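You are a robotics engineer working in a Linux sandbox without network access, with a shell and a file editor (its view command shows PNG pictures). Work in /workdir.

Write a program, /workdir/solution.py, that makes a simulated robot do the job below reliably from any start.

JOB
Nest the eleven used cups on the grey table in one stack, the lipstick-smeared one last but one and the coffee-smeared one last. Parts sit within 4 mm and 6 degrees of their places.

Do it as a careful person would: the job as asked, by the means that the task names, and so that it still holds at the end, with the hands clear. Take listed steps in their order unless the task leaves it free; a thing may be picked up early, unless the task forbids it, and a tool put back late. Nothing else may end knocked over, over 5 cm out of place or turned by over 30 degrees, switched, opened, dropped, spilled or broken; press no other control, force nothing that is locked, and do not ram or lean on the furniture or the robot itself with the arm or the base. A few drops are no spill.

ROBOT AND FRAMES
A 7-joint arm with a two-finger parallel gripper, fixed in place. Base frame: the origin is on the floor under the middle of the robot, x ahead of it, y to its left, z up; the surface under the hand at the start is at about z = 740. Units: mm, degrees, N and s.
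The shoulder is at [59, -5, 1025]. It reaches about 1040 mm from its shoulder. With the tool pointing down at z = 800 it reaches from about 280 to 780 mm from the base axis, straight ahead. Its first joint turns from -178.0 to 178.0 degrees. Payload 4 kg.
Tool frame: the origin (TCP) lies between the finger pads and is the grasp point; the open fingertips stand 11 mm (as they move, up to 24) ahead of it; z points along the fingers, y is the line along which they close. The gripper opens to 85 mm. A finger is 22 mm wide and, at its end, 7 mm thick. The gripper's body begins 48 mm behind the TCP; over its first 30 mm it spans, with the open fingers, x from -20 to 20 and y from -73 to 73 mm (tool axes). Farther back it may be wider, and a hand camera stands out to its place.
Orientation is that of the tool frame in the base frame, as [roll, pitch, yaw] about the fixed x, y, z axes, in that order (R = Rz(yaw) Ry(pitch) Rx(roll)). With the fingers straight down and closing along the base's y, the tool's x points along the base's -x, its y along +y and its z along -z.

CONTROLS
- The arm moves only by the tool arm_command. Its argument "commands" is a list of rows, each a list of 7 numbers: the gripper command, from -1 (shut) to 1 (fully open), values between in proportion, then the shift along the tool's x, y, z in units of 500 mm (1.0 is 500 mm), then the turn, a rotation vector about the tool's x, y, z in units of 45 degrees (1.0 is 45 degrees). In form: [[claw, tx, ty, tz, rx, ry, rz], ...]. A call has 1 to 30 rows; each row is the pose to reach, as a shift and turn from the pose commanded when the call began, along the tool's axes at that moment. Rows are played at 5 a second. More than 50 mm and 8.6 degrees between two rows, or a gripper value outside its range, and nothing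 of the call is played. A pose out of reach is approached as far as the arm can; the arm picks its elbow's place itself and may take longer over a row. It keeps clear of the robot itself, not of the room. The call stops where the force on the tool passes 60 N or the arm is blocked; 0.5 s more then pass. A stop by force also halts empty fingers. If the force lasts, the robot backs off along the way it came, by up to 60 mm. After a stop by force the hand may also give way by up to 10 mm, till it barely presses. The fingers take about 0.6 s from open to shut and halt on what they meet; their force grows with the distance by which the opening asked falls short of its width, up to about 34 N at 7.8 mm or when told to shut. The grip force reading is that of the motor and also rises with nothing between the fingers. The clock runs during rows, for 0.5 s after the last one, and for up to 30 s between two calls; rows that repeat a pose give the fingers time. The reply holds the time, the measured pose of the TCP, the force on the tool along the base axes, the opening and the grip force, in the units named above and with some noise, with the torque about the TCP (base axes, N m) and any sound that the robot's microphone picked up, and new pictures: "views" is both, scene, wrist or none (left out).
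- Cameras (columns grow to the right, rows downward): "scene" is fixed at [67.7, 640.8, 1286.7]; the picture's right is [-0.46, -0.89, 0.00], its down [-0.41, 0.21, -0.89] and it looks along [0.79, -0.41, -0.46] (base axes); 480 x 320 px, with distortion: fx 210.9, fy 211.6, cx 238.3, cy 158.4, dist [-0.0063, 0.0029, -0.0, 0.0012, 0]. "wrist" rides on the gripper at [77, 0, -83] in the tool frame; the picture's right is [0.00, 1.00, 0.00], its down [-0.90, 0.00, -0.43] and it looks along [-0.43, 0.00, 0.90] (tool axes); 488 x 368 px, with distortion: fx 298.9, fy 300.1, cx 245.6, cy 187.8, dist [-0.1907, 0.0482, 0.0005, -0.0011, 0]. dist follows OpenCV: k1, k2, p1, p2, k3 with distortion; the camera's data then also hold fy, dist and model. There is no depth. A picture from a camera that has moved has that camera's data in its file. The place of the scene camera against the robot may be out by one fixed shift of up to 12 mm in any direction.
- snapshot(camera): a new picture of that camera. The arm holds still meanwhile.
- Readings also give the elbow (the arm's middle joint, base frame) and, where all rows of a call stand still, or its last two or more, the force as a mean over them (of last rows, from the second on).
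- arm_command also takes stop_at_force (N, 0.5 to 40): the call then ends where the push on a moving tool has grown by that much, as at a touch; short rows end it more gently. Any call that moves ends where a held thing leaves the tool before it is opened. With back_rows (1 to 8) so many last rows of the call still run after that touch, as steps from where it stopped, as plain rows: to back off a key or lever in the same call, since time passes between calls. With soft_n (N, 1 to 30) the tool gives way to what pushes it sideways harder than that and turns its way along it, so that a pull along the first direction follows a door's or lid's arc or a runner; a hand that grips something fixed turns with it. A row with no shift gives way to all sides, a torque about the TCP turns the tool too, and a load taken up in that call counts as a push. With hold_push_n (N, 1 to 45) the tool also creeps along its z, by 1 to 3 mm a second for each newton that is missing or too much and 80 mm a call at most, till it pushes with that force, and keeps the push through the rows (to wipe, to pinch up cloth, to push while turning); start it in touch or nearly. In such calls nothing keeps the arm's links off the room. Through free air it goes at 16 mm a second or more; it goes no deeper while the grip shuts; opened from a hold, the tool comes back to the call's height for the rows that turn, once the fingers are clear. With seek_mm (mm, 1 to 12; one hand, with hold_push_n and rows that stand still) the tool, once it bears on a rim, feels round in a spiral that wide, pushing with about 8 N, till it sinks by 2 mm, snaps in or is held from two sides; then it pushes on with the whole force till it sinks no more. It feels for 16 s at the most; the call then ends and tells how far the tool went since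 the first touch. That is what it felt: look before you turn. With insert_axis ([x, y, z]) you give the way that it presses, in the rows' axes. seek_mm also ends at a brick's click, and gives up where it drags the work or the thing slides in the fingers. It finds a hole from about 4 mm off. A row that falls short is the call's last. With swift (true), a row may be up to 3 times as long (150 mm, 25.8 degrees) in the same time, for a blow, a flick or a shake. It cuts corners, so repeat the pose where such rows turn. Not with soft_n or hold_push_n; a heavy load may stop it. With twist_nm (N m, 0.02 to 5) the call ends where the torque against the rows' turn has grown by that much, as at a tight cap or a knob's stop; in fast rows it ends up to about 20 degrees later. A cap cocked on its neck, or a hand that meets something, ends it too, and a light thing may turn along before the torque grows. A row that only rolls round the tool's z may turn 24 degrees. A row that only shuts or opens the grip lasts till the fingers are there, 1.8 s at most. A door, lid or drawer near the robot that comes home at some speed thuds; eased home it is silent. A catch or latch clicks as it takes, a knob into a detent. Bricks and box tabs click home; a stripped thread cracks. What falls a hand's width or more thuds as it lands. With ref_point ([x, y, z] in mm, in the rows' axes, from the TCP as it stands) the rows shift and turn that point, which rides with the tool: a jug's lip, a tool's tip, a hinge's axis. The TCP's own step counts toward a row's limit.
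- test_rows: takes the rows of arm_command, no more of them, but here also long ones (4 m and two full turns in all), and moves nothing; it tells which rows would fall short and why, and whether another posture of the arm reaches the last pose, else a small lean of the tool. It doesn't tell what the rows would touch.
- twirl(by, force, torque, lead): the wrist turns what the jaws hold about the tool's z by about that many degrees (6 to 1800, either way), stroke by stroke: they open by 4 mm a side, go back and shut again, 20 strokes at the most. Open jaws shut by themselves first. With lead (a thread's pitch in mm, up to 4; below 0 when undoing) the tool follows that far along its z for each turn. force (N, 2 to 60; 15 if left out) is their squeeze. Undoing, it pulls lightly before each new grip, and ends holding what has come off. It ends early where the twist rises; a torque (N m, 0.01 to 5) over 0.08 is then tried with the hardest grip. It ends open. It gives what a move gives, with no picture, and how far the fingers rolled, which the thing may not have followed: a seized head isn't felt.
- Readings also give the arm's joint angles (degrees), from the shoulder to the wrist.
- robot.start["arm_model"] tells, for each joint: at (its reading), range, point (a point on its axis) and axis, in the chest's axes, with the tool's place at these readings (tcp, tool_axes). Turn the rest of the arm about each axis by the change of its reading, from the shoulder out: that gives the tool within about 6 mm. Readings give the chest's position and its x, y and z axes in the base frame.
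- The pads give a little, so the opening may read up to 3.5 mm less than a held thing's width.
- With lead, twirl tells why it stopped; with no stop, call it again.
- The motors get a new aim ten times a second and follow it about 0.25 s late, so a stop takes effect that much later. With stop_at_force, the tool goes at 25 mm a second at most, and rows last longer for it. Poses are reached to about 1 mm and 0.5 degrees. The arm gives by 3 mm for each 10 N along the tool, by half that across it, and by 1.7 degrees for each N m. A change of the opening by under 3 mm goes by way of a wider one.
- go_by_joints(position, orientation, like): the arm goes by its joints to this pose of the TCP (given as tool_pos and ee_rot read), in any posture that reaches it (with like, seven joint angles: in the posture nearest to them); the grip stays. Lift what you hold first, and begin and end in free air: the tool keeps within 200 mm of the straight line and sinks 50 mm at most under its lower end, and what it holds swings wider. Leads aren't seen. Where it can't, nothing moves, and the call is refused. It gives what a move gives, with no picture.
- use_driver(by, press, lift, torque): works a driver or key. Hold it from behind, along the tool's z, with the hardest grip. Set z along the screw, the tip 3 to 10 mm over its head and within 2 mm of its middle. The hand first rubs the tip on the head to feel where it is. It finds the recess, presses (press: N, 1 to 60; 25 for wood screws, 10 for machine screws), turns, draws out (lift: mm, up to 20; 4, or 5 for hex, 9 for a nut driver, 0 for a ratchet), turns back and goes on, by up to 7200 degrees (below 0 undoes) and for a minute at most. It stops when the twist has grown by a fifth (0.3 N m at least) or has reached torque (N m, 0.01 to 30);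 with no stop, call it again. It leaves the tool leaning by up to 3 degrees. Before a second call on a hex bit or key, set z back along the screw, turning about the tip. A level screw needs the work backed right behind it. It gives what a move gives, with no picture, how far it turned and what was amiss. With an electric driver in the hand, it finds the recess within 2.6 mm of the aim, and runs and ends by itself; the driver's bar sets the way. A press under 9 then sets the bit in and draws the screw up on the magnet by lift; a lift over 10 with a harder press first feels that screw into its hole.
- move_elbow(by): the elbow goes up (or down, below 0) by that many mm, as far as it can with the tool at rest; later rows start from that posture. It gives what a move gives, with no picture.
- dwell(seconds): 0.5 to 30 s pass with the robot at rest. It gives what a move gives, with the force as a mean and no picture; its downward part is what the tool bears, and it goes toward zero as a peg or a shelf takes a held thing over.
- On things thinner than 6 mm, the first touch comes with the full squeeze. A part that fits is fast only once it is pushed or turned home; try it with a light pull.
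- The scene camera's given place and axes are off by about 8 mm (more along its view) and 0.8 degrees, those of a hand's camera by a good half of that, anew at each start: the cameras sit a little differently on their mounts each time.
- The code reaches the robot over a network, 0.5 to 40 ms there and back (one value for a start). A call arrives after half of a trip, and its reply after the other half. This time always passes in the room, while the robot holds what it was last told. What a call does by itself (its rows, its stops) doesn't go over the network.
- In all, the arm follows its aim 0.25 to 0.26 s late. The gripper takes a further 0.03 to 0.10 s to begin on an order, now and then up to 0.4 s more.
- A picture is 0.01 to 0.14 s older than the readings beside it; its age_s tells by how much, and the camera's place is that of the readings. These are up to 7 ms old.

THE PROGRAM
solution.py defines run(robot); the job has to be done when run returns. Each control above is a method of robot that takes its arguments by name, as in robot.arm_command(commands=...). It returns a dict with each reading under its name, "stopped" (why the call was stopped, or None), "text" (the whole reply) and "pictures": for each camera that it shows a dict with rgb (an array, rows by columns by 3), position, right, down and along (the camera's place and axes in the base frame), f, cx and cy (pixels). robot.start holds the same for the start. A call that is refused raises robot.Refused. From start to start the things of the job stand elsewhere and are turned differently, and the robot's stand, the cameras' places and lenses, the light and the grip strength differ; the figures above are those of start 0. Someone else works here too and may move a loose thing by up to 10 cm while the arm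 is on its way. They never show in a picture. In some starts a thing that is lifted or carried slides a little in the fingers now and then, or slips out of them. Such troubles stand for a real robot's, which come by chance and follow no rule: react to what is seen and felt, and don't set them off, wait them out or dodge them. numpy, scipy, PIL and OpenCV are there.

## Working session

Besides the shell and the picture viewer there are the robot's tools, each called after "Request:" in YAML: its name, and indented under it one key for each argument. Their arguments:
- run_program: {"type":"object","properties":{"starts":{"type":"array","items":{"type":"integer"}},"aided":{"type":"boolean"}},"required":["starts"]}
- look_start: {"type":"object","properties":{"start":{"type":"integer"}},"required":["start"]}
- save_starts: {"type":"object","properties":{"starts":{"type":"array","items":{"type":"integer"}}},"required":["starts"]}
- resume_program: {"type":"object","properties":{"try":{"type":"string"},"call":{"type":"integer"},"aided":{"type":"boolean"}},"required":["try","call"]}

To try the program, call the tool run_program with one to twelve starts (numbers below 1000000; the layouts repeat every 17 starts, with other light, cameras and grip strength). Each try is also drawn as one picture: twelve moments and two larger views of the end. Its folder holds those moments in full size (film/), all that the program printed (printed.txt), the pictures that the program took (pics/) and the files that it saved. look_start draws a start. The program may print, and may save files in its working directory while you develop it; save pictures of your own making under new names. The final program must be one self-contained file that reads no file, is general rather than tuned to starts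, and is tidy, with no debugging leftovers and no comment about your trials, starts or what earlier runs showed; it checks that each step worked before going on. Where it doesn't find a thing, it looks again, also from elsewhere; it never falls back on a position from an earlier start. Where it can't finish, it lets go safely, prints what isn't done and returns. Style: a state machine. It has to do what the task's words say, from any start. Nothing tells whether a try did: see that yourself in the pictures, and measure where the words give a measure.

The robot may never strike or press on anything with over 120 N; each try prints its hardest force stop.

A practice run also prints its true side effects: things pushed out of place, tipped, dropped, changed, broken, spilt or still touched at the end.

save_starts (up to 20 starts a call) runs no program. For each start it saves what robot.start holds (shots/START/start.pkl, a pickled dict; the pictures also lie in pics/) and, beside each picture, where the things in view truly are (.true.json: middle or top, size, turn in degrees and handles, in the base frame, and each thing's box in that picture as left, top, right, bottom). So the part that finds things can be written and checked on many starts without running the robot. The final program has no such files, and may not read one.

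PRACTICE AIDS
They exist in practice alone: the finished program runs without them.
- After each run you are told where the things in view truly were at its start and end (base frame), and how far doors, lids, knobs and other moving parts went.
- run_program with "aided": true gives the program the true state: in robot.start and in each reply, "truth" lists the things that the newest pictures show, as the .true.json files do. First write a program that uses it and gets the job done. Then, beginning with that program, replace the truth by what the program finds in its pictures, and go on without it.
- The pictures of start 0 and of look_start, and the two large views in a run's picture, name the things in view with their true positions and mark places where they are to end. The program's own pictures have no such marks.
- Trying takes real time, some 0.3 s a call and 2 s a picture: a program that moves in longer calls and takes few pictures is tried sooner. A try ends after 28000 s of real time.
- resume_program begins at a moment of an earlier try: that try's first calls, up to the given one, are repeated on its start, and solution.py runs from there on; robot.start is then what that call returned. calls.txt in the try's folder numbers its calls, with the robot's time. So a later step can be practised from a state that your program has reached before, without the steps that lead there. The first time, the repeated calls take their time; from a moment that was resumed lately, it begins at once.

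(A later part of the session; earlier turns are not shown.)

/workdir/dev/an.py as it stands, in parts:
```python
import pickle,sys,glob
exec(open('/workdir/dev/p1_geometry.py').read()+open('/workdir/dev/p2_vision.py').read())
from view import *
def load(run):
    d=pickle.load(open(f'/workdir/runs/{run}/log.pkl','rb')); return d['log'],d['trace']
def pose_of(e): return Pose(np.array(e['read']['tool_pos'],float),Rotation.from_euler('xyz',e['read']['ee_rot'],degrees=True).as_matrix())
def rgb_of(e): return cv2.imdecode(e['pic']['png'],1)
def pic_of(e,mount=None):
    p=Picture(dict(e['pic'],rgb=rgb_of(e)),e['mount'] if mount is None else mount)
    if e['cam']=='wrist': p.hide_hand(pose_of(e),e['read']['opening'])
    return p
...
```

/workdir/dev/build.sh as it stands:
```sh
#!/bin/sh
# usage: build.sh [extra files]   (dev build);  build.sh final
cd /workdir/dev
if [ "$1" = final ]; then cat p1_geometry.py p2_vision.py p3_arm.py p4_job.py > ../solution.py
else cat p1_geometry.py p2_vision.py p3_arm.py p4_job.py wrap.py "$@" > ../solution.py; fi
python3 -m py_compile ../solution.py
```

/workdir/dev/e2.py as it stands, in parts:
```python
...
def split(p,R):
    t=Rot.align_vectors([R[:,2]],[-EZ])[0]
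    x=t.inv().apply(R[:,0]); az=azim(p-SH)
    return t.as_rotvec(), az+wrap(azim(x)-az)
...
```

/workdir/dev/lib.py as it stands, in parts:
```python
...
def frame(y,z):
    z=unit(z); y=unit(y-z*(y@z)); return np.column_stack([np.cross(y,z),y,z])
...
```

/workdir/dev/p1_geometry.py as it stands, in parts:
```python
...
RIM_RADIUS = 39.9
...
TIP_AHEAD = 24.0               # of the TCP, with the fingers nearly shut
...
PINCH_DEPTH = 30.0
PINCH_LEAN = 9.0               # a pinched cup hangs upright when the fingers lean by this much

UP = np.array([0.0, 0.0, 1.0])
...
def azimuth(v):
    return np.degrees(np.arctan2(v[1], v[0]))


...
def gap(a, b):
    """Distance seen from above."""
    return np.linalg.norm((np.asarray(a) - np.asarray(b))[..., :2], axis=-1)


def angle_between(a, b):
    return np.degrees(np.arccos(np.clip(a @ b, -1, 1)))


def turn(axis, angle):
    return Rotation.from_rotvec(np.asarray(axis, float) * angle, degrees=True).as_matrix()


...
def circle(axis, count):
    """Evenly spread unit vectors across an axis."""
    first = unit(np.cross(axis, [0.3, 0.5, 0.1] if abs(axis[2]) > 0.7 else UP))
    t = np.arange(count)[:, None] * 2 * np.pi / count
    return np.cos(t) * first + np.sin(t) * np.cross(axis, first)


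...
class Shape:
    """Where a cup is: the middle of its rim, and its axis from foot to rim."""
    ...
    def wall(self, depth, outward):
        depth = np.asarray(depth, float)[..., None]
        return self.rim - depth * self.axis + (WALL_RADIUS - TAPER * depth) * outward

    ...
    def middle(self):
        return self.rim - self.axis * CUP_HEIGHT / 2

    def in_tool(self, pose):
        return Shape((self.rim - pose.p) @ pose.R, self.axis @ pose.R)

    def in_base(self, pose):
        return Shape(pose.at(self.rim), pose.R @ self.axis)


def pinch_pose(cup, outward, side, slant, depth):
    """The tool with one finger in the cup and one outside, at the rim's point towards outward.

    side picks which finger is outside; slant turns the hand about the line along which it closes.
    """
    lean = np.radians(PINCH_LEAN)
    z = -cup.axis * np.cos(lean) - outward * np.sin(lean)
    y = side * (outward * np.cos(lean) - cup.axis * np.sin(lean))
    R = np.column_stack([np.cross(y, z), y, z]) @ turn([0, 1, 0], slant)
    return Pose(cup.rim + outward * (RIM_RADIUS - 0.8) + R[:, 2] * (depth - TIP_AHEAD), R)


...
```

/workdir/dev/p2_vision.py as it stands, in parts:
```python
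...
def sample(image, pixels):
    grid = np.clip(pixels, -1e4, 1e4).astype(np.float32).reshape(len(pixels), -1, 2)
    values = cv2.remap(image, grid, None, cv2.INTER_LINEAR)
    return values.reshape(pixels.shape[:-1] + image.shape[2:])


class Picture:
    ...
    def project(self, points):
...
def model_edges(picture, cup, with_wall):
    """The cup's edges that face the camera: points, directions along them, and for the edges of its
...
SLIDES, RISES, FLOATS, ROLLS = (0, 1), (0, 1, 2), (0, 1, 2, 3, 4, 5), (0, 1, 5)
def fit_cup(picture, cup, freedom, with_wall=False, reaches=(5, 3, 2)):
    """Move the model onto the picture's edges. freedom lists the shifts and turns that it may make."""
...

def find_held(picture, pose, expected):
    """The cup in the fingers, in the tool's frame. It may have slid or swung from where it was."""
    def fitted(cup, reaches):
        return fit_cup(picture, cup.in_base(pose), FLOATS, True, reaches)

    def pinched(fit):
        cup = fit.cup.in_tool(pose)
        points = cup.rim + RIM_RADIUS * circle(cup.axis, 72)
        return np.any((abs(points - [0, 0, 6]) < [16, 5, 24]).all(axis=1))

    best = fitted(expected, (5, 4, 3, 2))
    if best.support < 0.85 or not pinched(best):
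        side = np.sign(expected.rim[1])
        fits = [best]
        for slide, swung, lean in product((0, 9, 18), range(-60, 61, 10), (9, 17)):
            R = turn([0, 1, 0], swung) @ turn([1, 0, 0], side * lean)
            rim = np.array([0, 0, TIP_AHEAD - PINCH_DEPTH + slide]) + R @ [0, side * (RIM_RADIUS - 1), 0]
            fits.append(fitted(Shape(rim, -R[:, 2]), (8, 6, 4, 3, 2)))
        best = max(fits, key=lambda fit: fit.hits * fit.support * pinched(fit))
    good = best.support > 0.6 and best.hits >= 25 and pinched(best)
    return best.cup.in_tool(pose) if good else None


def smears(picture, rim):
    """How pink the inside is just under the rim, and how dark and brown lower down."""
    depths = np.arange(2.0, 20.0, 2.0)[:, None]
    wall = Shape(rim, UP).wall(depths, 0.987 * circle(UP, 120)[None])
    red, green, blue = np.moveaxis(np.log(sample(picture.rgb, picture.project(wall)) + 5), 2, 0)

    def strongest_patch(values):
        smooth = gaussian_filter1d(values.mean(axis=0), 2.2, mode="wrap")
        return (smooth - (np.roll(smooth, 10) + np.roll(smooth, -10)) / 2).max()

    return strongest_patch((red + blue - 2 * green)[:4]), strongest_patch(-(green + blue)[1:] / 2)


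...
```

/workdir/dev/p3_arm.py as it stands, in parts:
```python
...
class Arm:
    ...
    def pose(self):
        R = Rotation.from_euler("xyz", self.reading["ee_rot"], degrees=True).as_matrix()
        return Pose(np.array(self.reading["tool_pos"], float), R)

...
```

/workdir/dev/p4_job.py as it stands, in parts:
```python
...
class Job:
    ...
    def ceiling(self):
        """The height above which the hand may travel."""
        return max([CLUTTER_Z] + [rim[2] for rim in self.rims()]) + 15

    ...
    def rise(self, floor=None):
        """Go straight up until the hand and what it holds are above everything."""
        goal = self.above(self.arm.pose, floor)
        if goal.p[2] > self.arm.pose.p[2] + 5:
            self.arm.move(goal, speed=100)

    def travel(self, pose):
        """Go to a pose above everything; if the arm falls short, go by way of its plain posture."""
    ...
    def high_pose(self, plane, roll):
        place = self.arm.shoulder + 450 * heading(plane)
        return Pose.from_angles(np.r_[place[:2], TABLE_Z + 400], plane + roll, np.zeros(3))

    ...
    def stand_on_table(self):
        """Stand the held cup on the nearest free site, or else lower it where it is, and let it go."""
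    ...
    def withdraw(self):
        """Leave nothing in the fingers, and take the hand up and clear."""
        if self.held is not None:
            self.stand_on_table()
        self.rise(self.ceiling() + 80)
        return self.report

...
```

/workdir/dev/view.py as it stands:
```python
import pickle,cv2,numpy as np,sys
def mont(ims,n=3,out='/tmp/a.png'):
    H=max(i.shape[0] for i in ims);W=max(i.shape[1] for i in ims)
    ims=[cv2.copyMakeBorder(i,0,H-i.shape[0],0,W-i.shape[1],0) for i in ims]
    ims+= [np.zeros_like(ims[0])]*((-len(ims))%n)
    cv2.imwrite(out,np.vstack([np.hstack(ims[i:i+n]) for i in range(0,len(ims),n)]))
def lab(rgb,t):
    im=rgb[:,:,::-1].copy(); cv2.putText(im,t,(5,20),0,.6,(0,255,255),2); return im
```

```bash
cd /workdir/dev && python3 an.py 008; python3 - <<'E'
from an import *
log,tr=load('008_start8')
for n,st,piles,held,g in tr:
    if st in('choose','insert'): print(n,st,[p[0].round(1) for p in piles if p[4]], g and g[2])
E
```

```text
008_start10 mount [ 3.5  2.  -1.4  0.2 -0.1 -0.1] [] []
008_start11 mount [ 1.8 -1.1 -2.4 -0.1 -0.3 -0.1] [] []
008_start13 mount [ 3.7 -8.  -2.8 -0.1  0.3 -0.2] [] []
008_start14 mount [ 0.9 -3.9  1.  -0.4  0.2 -0.1] [] []
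008_start15 mount [ 3.9  4.8 -1.9  0.  -0.  -0.1] ['#1 call52 search'] []
008_start16 mount [ -1.1   0.3 -12.   -0.3  -0.   -0.2] [] []
008_start8 mount [ 1.4  2.3  3.  -0.6 -0.1  0.1] ['#5 call104 find_stack'] []
30 choose [] None
30 choose [array([488.3, 353.2, 847.8])] None
39 insert [array([488.3, 353.2, 847.8])] 0
46 choose [array([488.2, 352.3, 854.9])] 0
55 insert [array([488.2, 352.3, 854.9])] 0
62 choose [array([488.7, 352.7, 862. ])] 0
72 insert [array([488.7, 352.7, 862. ])] 0
79 choose [array([488.5, 352.1, 869.1])] 0
88 insert [array([488.5, 352.1, 869.1])] 0
95 choose [array([489.1, 352.6, 876.2])] 0
109 insert [array([488.8, 352.6, 876.2])] 24
116 choose [array([483.1, 354.2, 883.3])] 24
125 insert [array([483.1, 354.2, 883.3])] 0
132 choose [array([483.1, 354. , 890.4])] 0
141 insert [array([483.1, 354. , 890.4])] 0
148 choose [array([484.1, 354.7, 897.5])] 0
157 insert [array([484.1, 354.7, 897.5])] 0
164 choose [array([484.1, 354.4, 904.6])] 0
173 insert [array([484.1, 354.4, 904.6])] 0
180 choose [array([484. , 353.8, 911.7])] 0
189 insert [array([484. , 353.8, 911.7])] 0
196 choose [array([484.5, 354.2, 918.8])] 0
```

View /workdir/runs/008_start10/film.png

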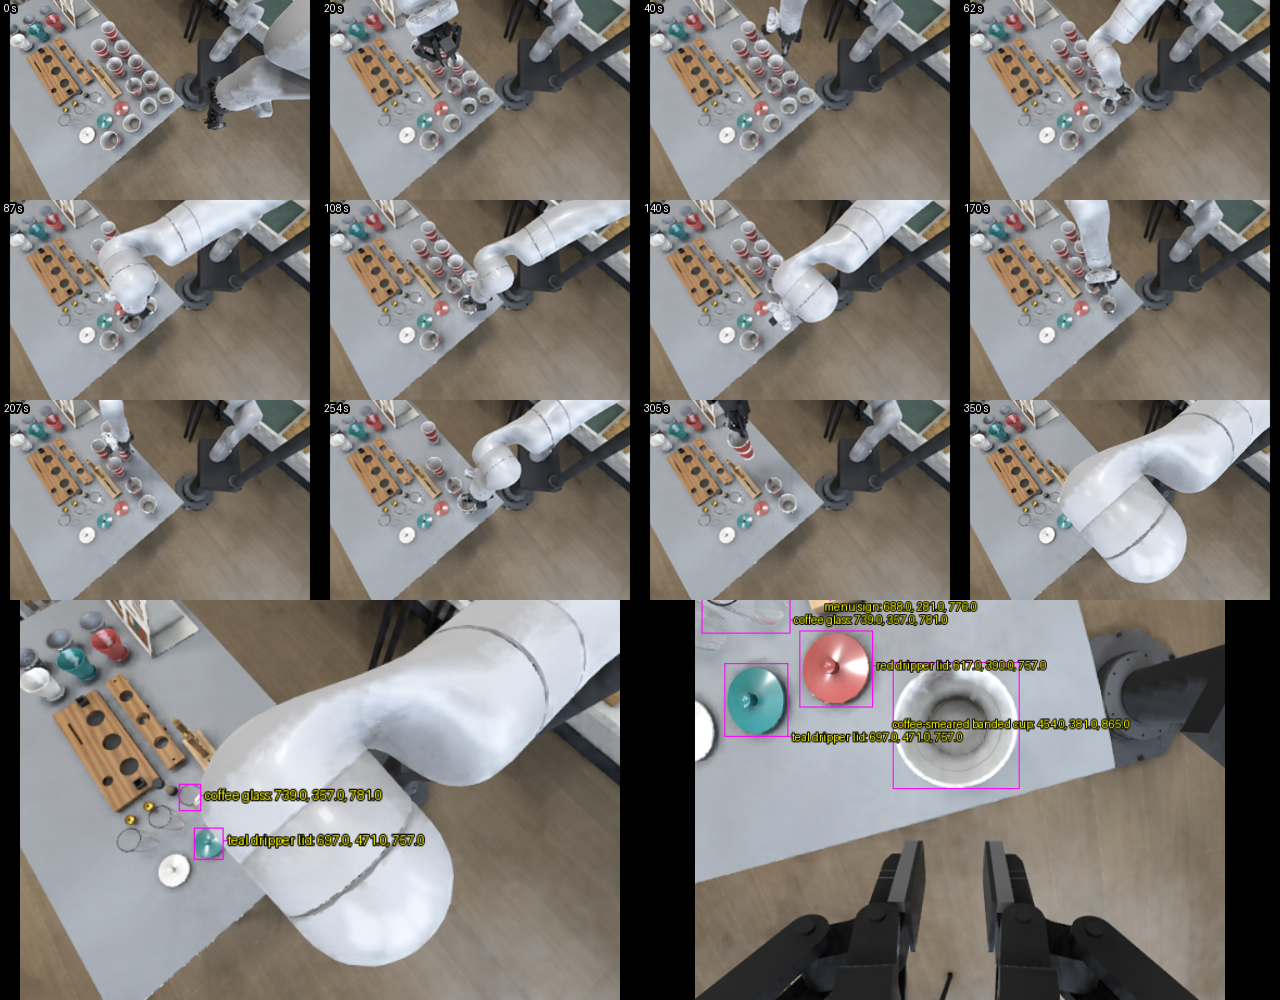

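```bash
cd /workdir/dev && python3 - <<'E'
from an import *
log,tr=load('008_start8')
ims=[]
for e in log:
    if 99<=e['n']<=116:
        r=e['read']; print(e['n'],e['call'],e['state'],r['tool_pos'],r['ee_rot'],r['opening'],r['force'],r['stopped'])
        if e['truth'] and 'pic' in e:
            for t in e['truth']:
                if 'cup' in t['name'] and gap(t['centre'],[488,353,0])<40: print('     ',t['centre'],t['tilt'])
        if 'pic' in e: ims.append(lab(rgb_of(e),f"{e['n']} {e['state']}"))
for n,st,piles,held,g in tr:
    if 95<=n<=116 and held: print(n,st,held[0].round(1),held[1].round(3))
mont(ims[-6:])
E
```

```text
99 snapshot pinch [605.5, 582.3, 846.8] [170.3, -23.6, 94.0] 24.2 [0.4, -0.2, 0.2] None
      [488.0, 353.0, 794.0] 0
      [488.0, 352.0, 808.0] 0
      [488.0, 352.0, 823.0] 0
      [488.0, 352.0, 816.0] 0
      [488.0, 352.0, 801.0] 0
100 arm_command pinch [605.6, 582.5, 849.4] [170.0, -23.6, 94.1] 5.9 [0.1, 0.0, 2.8] None
101 arm_command lift [597.1, 570.7, 1008.4] [170.3, -23.6, 94.0] 5.9 [0.0, -0.6, -0.2] None
102 snapshot lift [597.1, 570.7, 1008.4] [170.3, -23.6, 94.0] 5.9 [0.0, -0.6, -0.2] None
      [488.0, 353.0, 794.0] 0
      [488.0, 352.0, 808.0] 0
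      [488.0, 352.0, 823.0] 0
      [488.0, 352.0, 816.0] 0
      [488.0, 352.0, 801.0] 0
103 arm_command carry [446.8, 349.5, 1014.9] [169.5, -25.5, 94.1] 5.9 [-0.1, 0.2, -0.1] None
104 snapshot aim [446.8, 349.5, 1014.9] [169.5, -25.5, 94.1] 5.9 [-0.1, 0.2, -0.1] None
      [488.0, 353.0, 794.0] 0
      [488.0, 352.0, 808.0] 0
      [488.0, 352.0, 823.0] 0
      [488.0, 352.0, 816.0] 0
      [488.0, 352.0, 801.0] 0
      [483.0, 354.0, 961.0] 3
105 arm_command find_stack [446.3, 349.6, 1037.9] [169.6, -25.5, 94.0] 5.9 [-0.2, 0.0, 0.2] None
106 arm_command find_stack [483.4, 295.1, 1059.8] [179.9, -12.2, 84.6] 5.9 [0.4, 0.4, -0.2] None
107 snapshot find_stack [483.4, 295.1, 1059.8] [179.9, -12.2, 84.6] 5.9 [0.4, 0.4, -0.2] None
      [488.0, 353.0, 794.0] 0
      [488.0, 352.0, 808.0] 0
      [488.0, 352.0, 823.0] 0
      [488.0, 352.0, 816.0] 0
      [488.0, 352.0, 801.0] 0
108 arm_command carry [448.9, 346.7, 1015.2] [169.9, -24.7, 96.8] 5.9 [1.0, 0.5, -0.1] None
109 snapshot aim [448.9, 346.7, 1015.2] [169.9, -24.7, 96.8] 5.9 [1.0, 0.5, -0.1] None
      [488.0, 353.0, 794.0] 0
      [488.0, 352.0, 808.0] 0
      [488.0, 352.0, 823.0] 0
      [488.0, 352.0, 816.0] 0
      [488.0, 352.0, 801.0] 0
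      [485.0, 352.0, 961.0] 3
110 arm_command insert [447.4, 346.7, 1015.2] [170.0, -24.7, 96.8] 5.9 [0.2, -0.1, 0.0] None
111 arm_command insert [447.5, 346.8, 908.6] [170.5, -25.1, 96.6] 5.9 [-0.3, 0.1, -0.1] None
112 snapshot insert [447.5, 346.8, 908.6] [170.5, -25.1, 96.6] 5.9 [-0.3, 0.1, -0.1] None
      [483.0, 353.0, 794.0] 0
      [482.0, 353.0, 808.0] 0
      [482.0, 354.0, 822.0] 0
      [482.0, 354.0, 815.0] 0
      [483.0, 353.0, 801.0] 0
      [483.0, 353.0, 854.0] 4
113 arm_command insert [447.4, 346.8, 908.7] [170.5, -25.1, 96.6] 14.1 [0.0, 0.4, 0.5] None
114 arm_command check [446.5, 347.0, 951.5] [170.5, -25.1, 96.7] 14.1 [0.2, -0.8, 0.0] None
115 arm_command check [497.4, 295.3, 950.4] [180.0, -11.7, 99.3] 24.1 [0.2, -0.2, 0.5] None
116 snapshot check [497.4, 295.3, 950.4] [180.0, -11.7, 99.3] 24.1 [0.2, -0.2, 0.5] None
      [483.0, 353.0, 794.0] 0
      [483.0, 353.0, 808.0] 0
      [483.0, 354.0, 823.0] 0
      [483.0, 354.0, 815.0] 0
      [483.0, 353.0, 801.0] 0
      [483.0, 354.0, 830.0] 0
100 lift [-4.8 38.7  6.5] [ 0.4    0.159 -0.902]
102 carry [-1.6 40.  12.3] [ 0.429  0.162 -0.889]
103 aim [-1.6 40.  12.3] [ 0.429  0.162 -0.889]
104 find_stack [-1.5 39.8 12. ] [ 0.423  0.161 -0.892]
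107 carry [-1.5 39.8 12. ] [ 0.423  0.161 -0.892]
108 aim [-1.5 39.8 12. ] [ 0.423  0.161 -0.892]
109 insert [-1.6 40.1 12.6] [ 0.418  0.155 -0.895]
```

View /tmp/a.png

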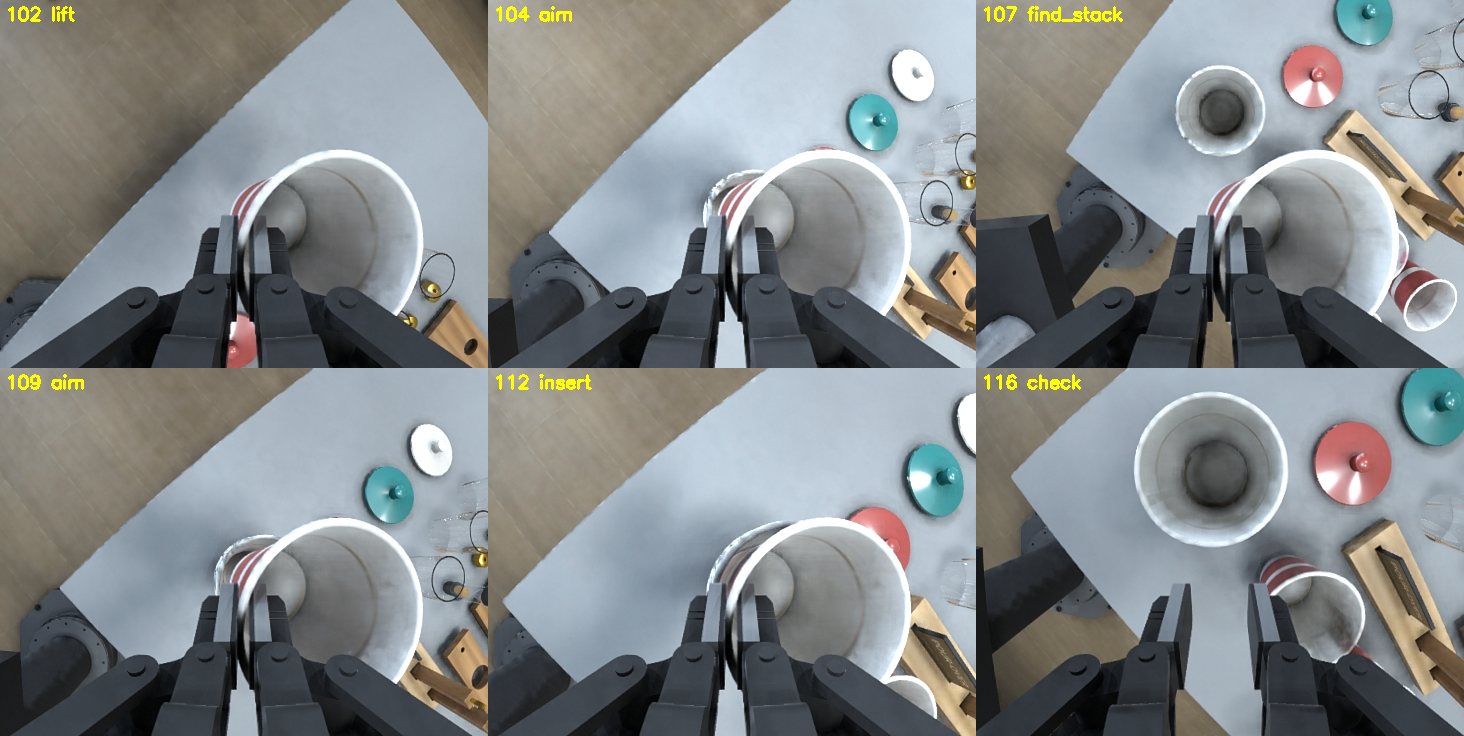

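```bash
cd /workdir/dev && cat > t14.py <<'E'
from an import *
ims=[]
def draw(e,cup,col,im,p,K=3):
    pts,al,ins,n=model_edges(p,cup,True)
    for q in p.project(pts): cv2.circle(im,tuple(np.int32((q+.5)*K)),2,col,-1)
    for q in p.project(cup.wall(101,circle(cup.axis,40))): cv2.circle(im,tuple(np.int32((q+.5)*K)),1,col,-1)
for run,n in (('008_start8',109),('007_start8',104)):
    log,tr=load(run); e=[e for e in log if e['n']==n][0]; p=pic_of(e); pose=pose_of(e)
    held=Shape(*[t for t in tr if t[0]>=n][0][3])
    im=cv2.resize(rgb_of(e)[:,:,::-1],None,fx=3,fy=3,interpolation=cv2.INTER_CUBIC)
    tc=[t for t in e['truth'] if 'cup' in t['name'] and t['centre'][2]>900]
    print(tc and (tc[0]['centre'],tc[0]['tilt']))
    f=fit_cup(p,held.in_base(pose),FLOATS,True,(5,4,3,2)); print(f,f.cup.middle(),angle_between(f.cup.axis,UP))
    draw(e,f.cup,(0,255,0),im,p)
    for lean in (6,9,12,15):
      for sw in (20,24,28):
        R = turn([0, 1, 0], -sw) @ turn([1, 0, 0], lean)
        c=Shape(np.array([0,0,-3.])+R@[0,39,0],-R[:,2])
        g=fit_cup(p,c.in_base(pose),FLOATS,True,(8,6,4,3,2)); t=g.cup.in_tool(pose)
        print(lean,sw,g.rim_hits,g.rim_seen,g.wall_hits,g.wall_seen,t.rim.round(1),t.axis.round(3),g.cup.middle().round(1),angle_between(g.cup.axis,UP).round(1))
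    ims.append(im[400:1104,600:1350])
mont(ims,2)
E
python3 t14.py
```

```text
([485.0, 352.0, 961.0], 3)
Fit(cup=Shape(rim=array([ 490.08368259,  352.35899529, 1009.72728693]), axis=array([-0.00688351, -0.00335436,  0.99997068])), rim_seen=np.int64(30), rim_hits=np.int64(30), wall_seen=np.int64(2), wall_hits=np.int64(2)) [490.45470366 352.53979515 955.82886715] 0.4387358232423402
6 20 29 29 6 9 [ 0.1 38.3  7.4] [ 0.388  0.208 -0.898] [484.8 353.1 960.9] 3.3
6 24 29 29 5 8 [ 0.1 38.2  7.4] [ 0.387  0.205 -0.899] [484.9 353.2 960.8] 3.2
6 28 29 29 5 8 [ 0.1 38.1  7.4] [ 0.386  0.204 -0.899] [484.9 353.2 960.9] 3.2
9 20 29 29 6 9 [ 0.1 38.3  7.4] [ 0.389  0.209 -0.897] [484.8 353.  960.9] 3.3
9 24 29 29 6 9 [ 0.1 38.3  7.5] [ 0.389  0.21  -0.897] [484.8 353.  960.9] 3.3
9 28 29 29 5 8 [ 0.1 38.2  7.5] [ 0.387  0.206 -0.898] [484.9 353.1 960.8] 3.2
12 20 29 29 6 9 [ 0.1 38.3  7.5] [ 0.389  0.209 -0.898] [484.8 353.  960.9] 3.3
12 24 29 29 6 9 [ 0.1 38.3  7.5] [ 0.387  0.208 -0.898] [484.9 353.1 960.8] 3.3
12 28 29 29 5 8 [ 0.1 38.2  7.4] [ 0.386  0.207 -0.899] [484.8 353.2 960.9] 3.3
15 20 29 29 6 9 [ 0.1 38.2  7.3] [ 0.389  0.21  -0.897] [484.7 352.9 961. ] 3.3
15 24 29 29 6 9 [ 0.1 38.3  7.4] [ 0.39   0.209 -0.897] [484.8 353.  960.9] 3.3
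15 28 29 29 6 9 [ 0.1 38.2  7.5] [ 0.388  0.208 -0.898] [484.8 353.1 960.9] 3.3
([489.0, 352.0, 943.0], 0)
Fit(cup=Shape(rim=array([489.62013658, 353.18063009, 997.5532847 ]), axis=array([0.01010475, 0.00371211, 0.99994206])), rim_seen=np.int64(28), rim_hits=np.int64(28), wall_seen=np.int64(5), wall_hits=np.int64(3)) [489.07549061 352.98054728 943.65640791] 0.616802306470758
6 20 28 28 3 5 [ 0.3 37.8  6.2] [ 0.41   0.207 -0.888] [489.  352.8 943.7] 0.7
6 24 28 28 3 5 [ 0.2 37.8  6.3] [ 0.408  0.205 -0.889] [489.2 353.  943.6] 0.6
6 28 28 28 3 5 [ 0.2 37.8  6.4] [ 0.408  0.206 -0.889] [489.1 353.  943.5] 0.6
9 20 28 28 3 5 [ 0.3 37.9  6.3] [ 0.411  0.208 -0.888] [489.  352.8 943.6] 0.8
9 24 28 28 3 5 [ 0.2 37.8  6.4] [ 0.406  0.202 -0.891] [489.3 353.1 943.4] 0.3
9 28 28 28 3 5 [ 0.2 37.8  6.5] [ 0.405  0.201 -0.892] [489.3 353.2 943.4] 0.3
12 20 28 28 3 5 [ 0.3 37.8  6.3] [ 0.408  0.206 -0.889] [489.1 353.  943.6] 0.6
12 24 28 28 3 5 [ 0.3 37.8  6.3] [ 0.407  0.204 -0.891] [489.1 353.1 943.6] 0.5
12 28 28 28 3 5 [ 0.2 37.8  6.4] [ 0.406  0.202 -0.891] [489.2 353.1 943.5] 0.4
15 20 28 28 3 5 [ 0.2 37.9  6.5] [ 0.407  0.203 -0.891] [489.4 353.1 943.4] 0.4
15 24 28 28 3 5 [ 0.2 37.9  6.5] [ 0.405  0.202 -0.892] [489.4 353.2 943.4] 0.3
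15 28 28 28 3 5 [ 0.3 37.8  6.3] [ 0.409  0.205 -0.889] [489.1 352.9 943.6] 0.6
```

View /tmp/a.png

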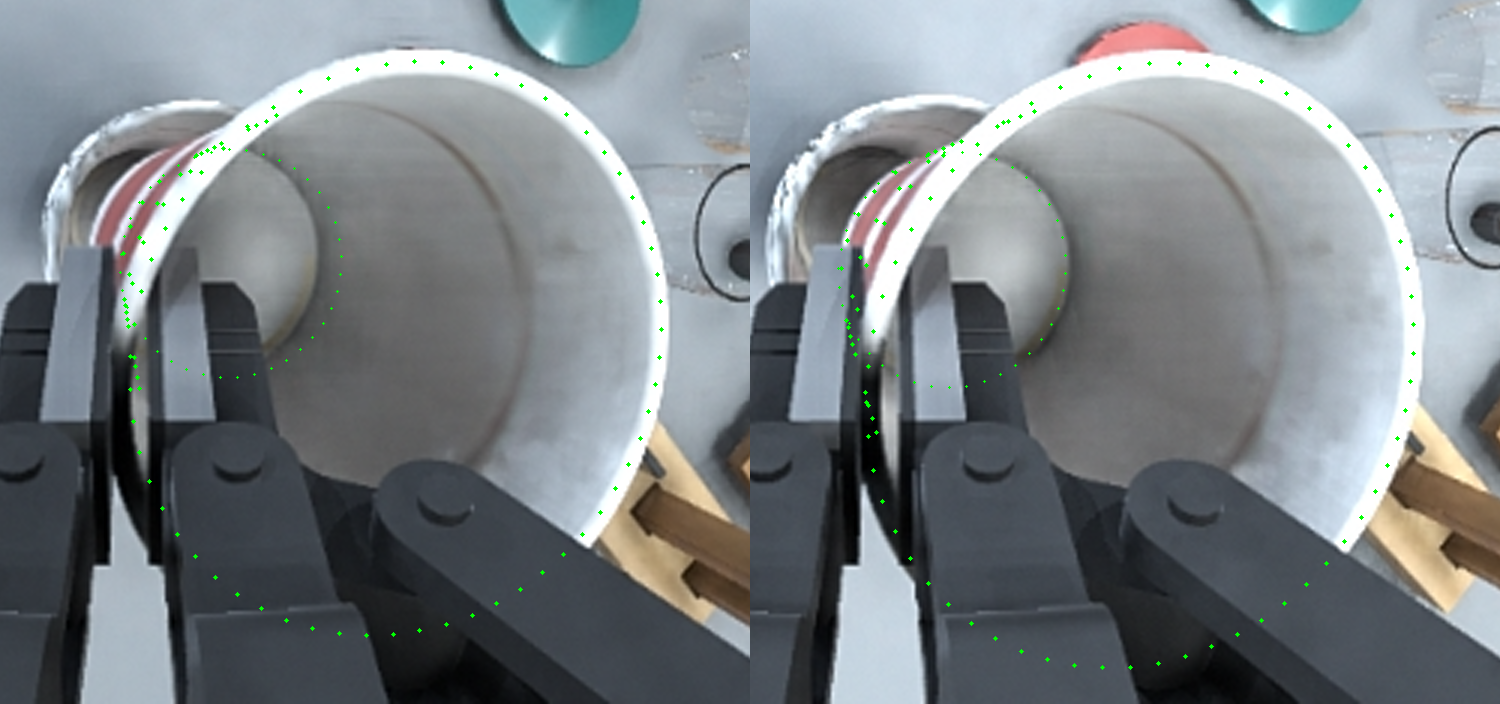

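```bash
cd /workdir/dev && cat > t15.py <<'E'
from an import *
import glob
import matplotlib; matplotlib.use('Agg'); import matplotlib.pyplot as plt
fig,ax=plt.subplots(3,4,figsize=(15,9)); k=0
for run in sorted(glob.glob('/workdir/runs/00[678]*')):
    run=run.split('/')[-1]
    log,tr=load(run)
    for n,st,piles,held,g in tr:
        if st=='carry' and g[2]>0 and k<12:
            e=[e for e in log if e['n']<=n and 'pic' in e][-1]; p=pic_of(e); pose=pose_of(e)
            if e['state']!='lift': continue
            side=np.sign(held[0][1])
            R = turn([0, 1, 0], -g[2]) @ turn([1, 0, 0], 12*side)
            c=Shape(np.array([0,0,-3.])+R@[0,39*side,0],-R[:,2])
            f=fit_cup(p,c.in_base(pose),FLOATS,True,(8,6,4,3,2)); cup=f.cup
            tc=[t for t in e['truth'] if 'cup' in t['name'] and t['centre'][2]>900]
            print(run,n,g[2],f.wall_hits,f.wall_seen,cup.in_tool(pose).axis.round(3),held[1].round(3),tc and (cup.middle()-tc[0]['centre']).round(1))
            ar=circle(cup.axis,30); rr=np.arange(-9,9,.25)
            pts=cup.wall(101,ar)
            eye=p.eye; t=((cup.rim-pts)@cup.axis)/((eye-pts)@cup.axis); thru=pts+t[:,None]*(eye-pts)
            vis=(np.linalg.norm(thru-cup.rim,axis=1)<34)&(sample(p.free,p.project(pts))>.99)
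            for q,a in zip(pts[vis],ar[vis]):
                ax.flat[k].plot(rr,sample(p.white,p.project(q+rr[:,None]*a)))
            ax.flat[k].set_title(f'{run} {g[2]}'); k+=1
plt.savefig('/tmp/a.png',dpi=80)
E
python3 t15.py
```

```text
Traceback (most recent call last):
  File "/workdir/dev/t15.py", line 3, in <module>
    import matplotlib; matplotlib.use('Agg'); import matplotlib.pyplot as plt
    ^^^^^^^^^^^^^^^^^
ModuleNotFoundError: No module named 'matplotlib'
```

View /tmp/a.png

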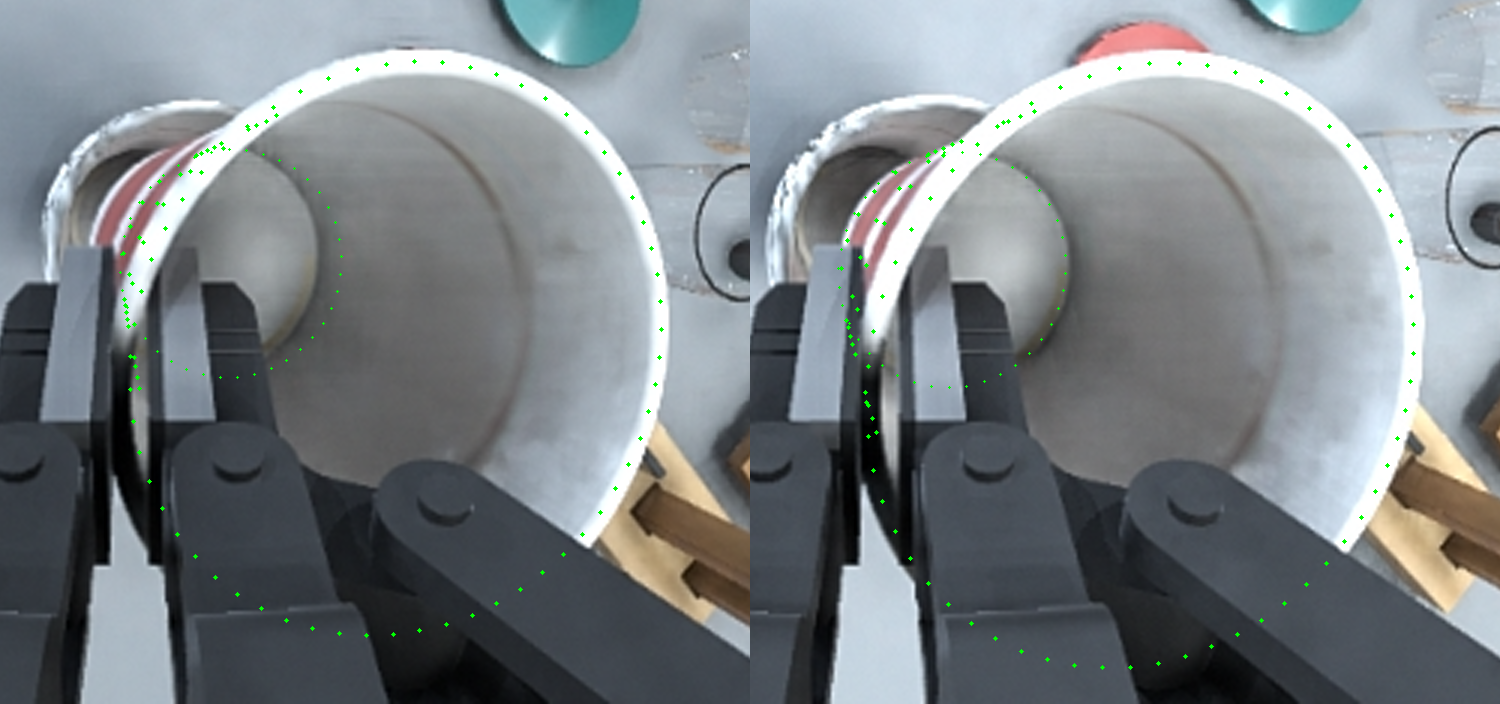

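```bash
cd /workdir/dev && sed -i '/matplotlib/d; s/^fig,ax=.*/k=0/; /plt.savefig/d; /ax.flat\[k\].set_title/d; /ax.flat\[k\].plot/d; /for q,a in zip/d' t15.py && cat >> t15.py <<'E'
            rr=np.arange(-6,6.1,1.)
            prof=np.array([sample(p.white,p.project(q+rr[:,None]*a)) for q,a in zip(pts[vis],ar[vis])])
            print('   ',vis.sum(),prof.mean(0).round() if len(prof) else '')
E
python3 t15.py
```

```text
006_start0 104 12 22 24 [ 0.196  0.191 -0.962] [ 0.194  0.189 -0.963] [-0.3 -0.1 -0.3]
    5 [137. 132. 127. 122. 116. 111.  97.  77.  76.  82.  88.  92.  97.]
007_start10 87 24 4 6 [ 0.403  0.204 -0.892] [ 0.403  0.206 -0.892] [-0.3  0.1 -0.5]
    10 [90. 87. 83. 71. 60. 60. 61. 61. 65. 70. 74. 78. 81.]
007_start8 102 24 3 4 [ 0.41   0.201 -0.89 ] [ 0.408  0.199 -0.891] [-0.   0.7  0.5]
    10 [106. 104. 101.  97.  88.  85.  79.  66.  70.  77.  83.  87.  91.]
008_start10 89 24 4 6 [ 0.392  0.217 -0.894] [ 0.392  0.216 -0.894] [-0.2 -0.4 -0.8]
    10 [97. 95. 90. 77. 66. 67. 67. 66. 71. 77. 82. 86. 90.]
008_start8 102 24 4 7 [ 0.391  0.205 -0.897] [ 0.429  0.162 -0.889] [ 0.1  0.1 -0.3]
    9 [109. 107. 104. 100.  91.  87.  82.  69.  71.  76.  82.  86.  90.]
```

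```bash
cd /workdir/dev && python3 - <<'E'
from an import *
import glob
from collections import defaultdict
d=defaultdict(list)
for run in sorted(glob.glob('/workdir/runs/00[678]*')):
    run=run.split('/')[-1]
    log,tr=load(run)
    for i,(n,st,piles,held,g) in enumerate(tr):
        if st=='lift':
            h=tr[i+1][3]
            if h is None: continue
            s=np.sign(h[0][1]); d[g[2]].append([np.degrees(np.arcsin(h[1][1]*s)),np.degrees(np.arcsin(h[1][0])),*(h[0]-held[0])*[1,s,1]])
for k,v in d.items():
    v=np.array(v); print(k,len(v),np.median(v,0).round(1),np.percentile(v,10,0).round(1),np.percentile(v,90,0).round(1))
E
```

```text
0 174 [ 8.4  0.2  0.8 -0.2 -0.7] [ 8.1 -0.6 -1.1 -1.6 -1.4] [ 8.7  1.1  2.5  1.2 -0.1]
12 1 [10.9 11.2  0.8 -2.7 -0.3] [10.9 11.2  0.8 -2.7 -0.3] [10.9 11.2  0.8 -2.7 -0.3]
24 4 [11.7 23.9  3.9 -0.1  3.3] [10.  23.3  3.4 -1.5  1.1] [12.3 25.   5.1  1.2  5.4]
```

```bash
cd /workdir/dev && python3 - <<'E'
from an import *
import glob
rng=np.random.default_rng(0)
for run in sorted(glob.glob('/workdir/runs/00[678]*')):
    run=run.split('/')[-1]
    log,tr=load(run)
    for i,(n,st,piles,held,g) in enumerate(tr):
        if st=='lift' and g[2]>0:
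          for e in [e for e in log if e['n']>n and 'pic' in e][:2]:
            p=pic_of(e); pose=pose_of(e)
            tc=[t for t in e['truth'] if 'cup' in t['name'] and t['centre'][2]>900]
            if not tc: continue
            side=np.sign(held[0][1])
            out=[]
            for reaches in ((5,4,3,2),(8,6,4,3,2),(5,5,4,4,3,3,2)):
                errs=[]
                for k in range(30):
                    R = turn([0, 1, 0], -g[2]+rng.normal()*2) @ turn([1, 0, 0], (12+rng.normal()*2)*side)
                    c=Shape(np.array([0,0,-3.])+R@[0,39*side,0]+rng.normal(size=3)*2,-R[:,2])
                    f=fit_cup(p,c.in_base(pose),FLOATS,True,reaches)
                    errs.append(gap(f.cup.middle(),tc[0]['centre']))
                out.append((np.mean(np.array(errs)>2).round(2),np.max(errs).round(1)))
            print(run,e['n'],g[2],[(float(a),float(b)) for a,b in out])
E
```

```text
006_start0 104 12 [(0.03, 4.6), (0.1, 14.9), (0.07, 17.3)]
006_start0 106 12 [(0.1, 14.6), (0.17, 15.2), (0.07, 15.5)]
007_start10 87 24 [(0.0, 0.6), (0.0, 0.4), (0.0, 0.4)]
007_start10 89 24 [(0.03, 4.3), (0.0, 1.0), (0.03, 18.5)]
007_start8 102 24 [(0.13, 7.2), (0.0, 0.9), (0.07, 14.8)]
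007_start8 104 24 [(0.17, 20.2), (0.0, 1.2), (0.03, 3.6)]
008_start10 89 24 [(0.03, 4.4), (0.0, 0.8), (0.0, 0.8)]
008_start10 91 24 [(0.13, 19.8), (0.03, 7.8), (0.1, 19.9)]
008_start8 102 24 [(0.4, 17.4), (0.0, 0.4), (0.07, 21.2)]
008_start8 104 24 [(0.37, 14.0), (0.07, 5.4), (0.23, 16.3)]
```

```bash
cd /workdir/dev && python3 - <<'E'
from an import *
import glob
rng=np.random.default_rng(0)
for run in sorted(glob.glob('/workdir/runs/00[678]*')):
    run=run.split('/')[-1]
    log,tr=load(run)
    for i,(n,st,piles,held,g) in enumerate(tr):
        if st=='lift' and g[2]>0:
          for e in [e for e in log if e['n']>n and 'pic' in e][:2]:
            p=pic_of(e); pose=pose_of(e)
            tc=[t for t in e['truth'] if 'cup' in t['name'] and t['centre'][2]>900]
            if not tc: continue
            side=np.sign(held[0][1])
            out=set()
            for reaches in ((5,4,3,2),(8,6,4,3,2)):
                for k in range(40):
                    R = turn([0, 1, 0], -g[2]+rng.normal()*3) @ turn([1, 0, 0], (12+rng.normal()*3)*side)
                    c=Shape(np.array([0,0,-3.])+R@[0,39*side,0]+rng.normal(size=3)*2,-R[:,2])
                    f=fit_cup(p,c.in_base(pose),FLOATS,True,reaches); t=f.cup.in_tool(pose)
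                    out.add((round(float(f.hits*f.support),1),int(round(gap(f.cup.middle(),tc[0]['centre']))),f'{f.rim_hits}/{f.rim_seen} {f.wall_hits}/{f.wall_seen}',int(round(np.degrees(np.arcsin(t.axis[1]*side))))))
            out=sorted(out)[::-1]
            print(run,e['n'],g[2],'good',[o for o in out if o[1]<=2][:2],'bad',[o for o in out if o[1]>2][:3])
E
```

```text
006_start0 104 12 good [(48.1, 0, '28/28 22/24', 11), (46.2, 0, '28/28 21/24', 11)] bad [(24.5, 15, '30/30 6/23', 4), (24.0, 13, '30/30 6/24', 5), (23.1, 15, '30/30 5/23', 4)]
006_start0 106 12 good [(45.2, 0, '28/28 20/23', 11)] bad [(24.9, 14, '30/30 7/25', 4), (23.6, 14, '29/30 7/25', 5), (22.3, 16, '29/30 6/25', 4)]
007_start10 87 24 good [(31.1, 0, '29/29 4/6', 12), (30.1, 0, '29/29 3/5', 12)] bad []
007_start10 89 24 good [(34.0, 1, '29/29 5/5', 12), (32.0, 1, '29/29 4/5', 12)] bad [(10.3, 17, '17/28 0/0', 11), (0.0, 12, '0/25 0/0', 14)]
007_start8 102 24 good [(31.0, 1, '29/29 3/4', 12), (31.0, 1, '29/29 3/4', 11)] bad [(25.7, 4, '28/28 2/7', 14), (13.4, 11, '19/27 0/0', 17), (12.9, 9, '19/28 0/0', 16)]
007_start8 104 24 good [(29.1, 1, '28/28 3/5', 12), (29.1, 1, '28/28 3/5', 11)] bad [(25.0, 4, '28/28 2/8', 14), (14.8, 12, '20/27 0/0', 18), (14.3, 13, '20/28 0/0', 17)]
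008_start10 89 24 good [(32.0, 1, '29/29 4/5', 12), (32.0, 0, '29/29 4/5', 12)] bad []
008_start10 91 24 good [(33.0, 1, '29/29 5/6', 13), (33.0, 0, '29/29 5/6', 13)] bad [(12.9, 17, '19/28 0/0', 18), (12.9, 17, '19/28 0/0', 17), (12.4, 15, '19/29 0/0', 12)]
008_start8 102 24 good [(31.2, 1, '29/29 5/8', 13), (30.2, 0, '29/29 4/7', 12)] bad [(31.0, 5, '30/30 1/1', 9), (21.2, 11, '25/28 3/9', 18), (15.6, 14, '21/27 2/7', 20)]
008_start8 104 24 good [(30.2, 1, '29/29 4/7', 12), (29.4, 1, '29/29 4/8', 12)] bad [(32.0, 5, '30/30 2/2', 9), (31.0, 5, '30/30 1/1', 10), (31.0, 5, '30/30 1/1', 9)]
```

```bash
cd /workdir/dev && python3 - <<'E'
s=open('p1_geometry.py').read()
s=s.replace('''PINCH_LEAN = 9.0               # a pinched cup hangs upright when the fingers lean by this much
''','')
s=s.replace('''def pinch_pose(cup''','''def pinch_lean(slant):
    """The angle by which the flat pads hold a cup's axis off their own plane."""
    return 8.5 + 0.15 * min(abs(slant), 30)


def pinch_pose(cup''')
s=s.replace("np.radians(PINCH_LEAN)","np.radians(pinch_lean(slant))")
open('p1_geometry.py','w').write(s)
s=open('p2_vision.py').read()
a=s.index('def find_held'); b=s.index('def smears')
s=s[:a]+'''def find_held(picture, pose, expected):
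    """The cup in the fingers, in the tool's frame. It may have slid or swung from where it was."""
    side = np.sign(expected.rim[1])

    def fitted(cup, reaches=(8, 6, 4, 3, 2)):
        return fit_cup(picture, cup.in_base(pose), FLOATS, True, reaches)

    def merit(fit):
        """Many edges agree, the rim passes between the pads, and the cup leans as they would hold it."""
        cup = fit.cup.in_tool(pose)
        rim = cup.rim + RIM_RADIUS * circle(cup.axis, 72)
        pinched = np.any((abs(rim - [0, 0, 6]) < [16, 5, 24]).all(axis=1))
        swung, lean = np.degrees(np.arcsin(cup.axis[:2] * [1, side]))
        return pinched * (fit.hits * fit.support - 1.5 * max(0, pinch_lean(swung) - 1 - lean))

    best = fitted(expected, (5, 4, 3, 2))
    if best.support < 0.85 or merit(best) < 42:
        fits = [best, fitted(expected)]
        for slide, swung, sag in product((0, 9, 18), range(-60, 61, 10), (0, 8)):
            R = turn([0, 1, 0], swung) @ turn([1, 0, 0], side * (pinch_lean(swung) + sag))
            rim = np.array([0, 0, TIP_AHEAD - PINCH_DEPTH + slide]) + R @ [0, side * (RIM_RADIUS - 1), 0]
            fits.append(fitted(Shape(rim, -R[:, 2])))
        best = max(fits, key=merit)
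    return best.cup.in_tool(pose) if best.support > 0.6 and merit(best) > 18 else None


'''+s[b:]
open('p2_vision.py','w').write(s)
E
cat > t16.py <<'E'
from an import *
import glob,time
for run in sorted(glob.glob(f'/workdir/runs/{sys.argv[1]}*')):
    run=run.split('/')[-1]
    log,tr=load(run); errs=[];T=[]
    for e in log:
        if 'pic' in e and e['state'] in('lift','carry','aim'):
            t=[t for t in tr if t[0]<e['n']][-1]
            if t[3] is None: continue
            p=pic_of(e); pose=pose_of(e)
            tc=[t for t in e['truth'] if 'cup' in t['name'] and gap(t['centre'],pose.p)<90 and t['centre'][2]>pose.p[2]-100]
            t0=time.time(); h=find_held(p,pose,Shape(*t[3])); T.append(time.time()-t0)
            if h is None: print('none',e['n']); continue
            if tc:
                c=h.in_base(pose); errs.append((round(float(gap(c.middle(),tc[0]['centre'])),1),round(float(angle_between(c.axis,UP)-tc[0]['tilt']),1),e['n']))
    print(run,len(T),len(errs),sorted(errs)[-2:],max(abs(x[1]) for x in errs),np.round(np.sort(T)[-3:],2),np.sum(np.array(T)>.1))
E
python3 t16.py '00[678]'
```

```text
006_start0 20 20 [(1.3, 0.1, 122), (1.3, 0.1, 186)] 0.6 [0.01 0.01 0.01] 0
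006_start1 20 20 [(1.9, -0.2, 58), (1.9, 0.2, 92)] 0.8 [0.01 0.01 0.01] 0
006_start12 20 20 [(1.2, -0.1, 39), (1.4, -0.2, 184)] 0.6 [0.01 1.02 1.1 ] 2
006_start5 20 20 [(1.7, 0.2, 75), (1.8, 0.1, 91)] 0.9 [1.03 1.04 1.07] 6
007_start10 8 8 [(1.3, -0.1, 71), (1.3, 0.2, 73)] 0.4 [0.01 0.77 0.96] 2
007_start2 20 20 [(1.3, 0.1, 39), (1.5, 0.1, 181)] 0.7 [1.07 1.08 1.08] 5
007_start3 20 20 [(1.6, 0.5, 41), (1.7, 0.1, 169)] 0.8 [0.01 0.01 1.1 ] 1
007_start4 20 20 [(1.2, 0.1, 198), (1.2, 0.3, 182)] 0.7 [1.06 1.1  1.1 ] 6
007_start6 20 20 [(1.8, 0.2, 82), (1.9, 0.1, 189)] 0.8 [1.05 1.06 1.06] 6
007_start7 20 20 [(1.6, 0.2, 130), (1.9, 0.3, 195)] 0.8 [0.01 0.01 1.07] 1
007_start8 10 10 [(1.6, 0.3, 88), (1.7, -0.4, 70)] 0.5 [0.01 0.83 1.06] 2
007_start9 20 20 [(2.0, -0.4, 85), (2.1, 0.2, 37)] 0.7 [0.01 0.01 0.01] 0
008_start10 20 20 [(0.9, 0.0, 171), (0.9, 0.2, 155)] 0.9 [0.93 1.07 1.1 ] 4
008_start11 20 20 [(0.9, -0.3, 101), (1.1, 0.6, 103)] 0.7 [1.01 1.02 1.05] 4
008_start13 20 20 [(1.8, 0.1, 73), (1.9, -0.3, 71)] 0.8 [1.02 1.04 1.05] 4
008_start14 20 20 [(1.6, -0.6, 60), (1.6, -0.1, 74)] 0.7 [0.01 0.01 1.05] 1
008_start15 20 20 [(1.4, -0.2, 64), (1.7, 0.3, 41)] 0.5 [0.98 1.   1.01] 3
008_start16 20 20 [(1.2, 0.3, 73), (1.4, -0.4, 103)] 0.7 [1.01 1.02 1.04] 3
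008_start8 21 21 [(1.6, 0.2, 189), (1.7, 0.1, 70)] 0.5 [0.97 0.97 1.  ] 6
```

```bash
cd /workdir/dev && python3 - <<'E'
s=open('p4_job.py').read()
s=s.replace('''        """Leave nothing in the fingers, and take the hand up and clear."""
        if self.held is not None:
            self.stand_on_table()
        self.rise(self.ceiling() + 80)
''','''        """Leave nothing in the fingers, and take the hand up and away."""
        if self.held is not None:
            self.stand_on_table()
        self.rise(self.ceiling() + 80)
        if self.sites:
            far = max(self.sites, key=lambda site: gap(site, self.arm.pose.p))
            self.travel(self.high_pose(azimuth(far - self.arm.shoulder), 0))
''')
open('p4_job.py','w').write(s)
E
./build.sh
```

```text
(no output)
```

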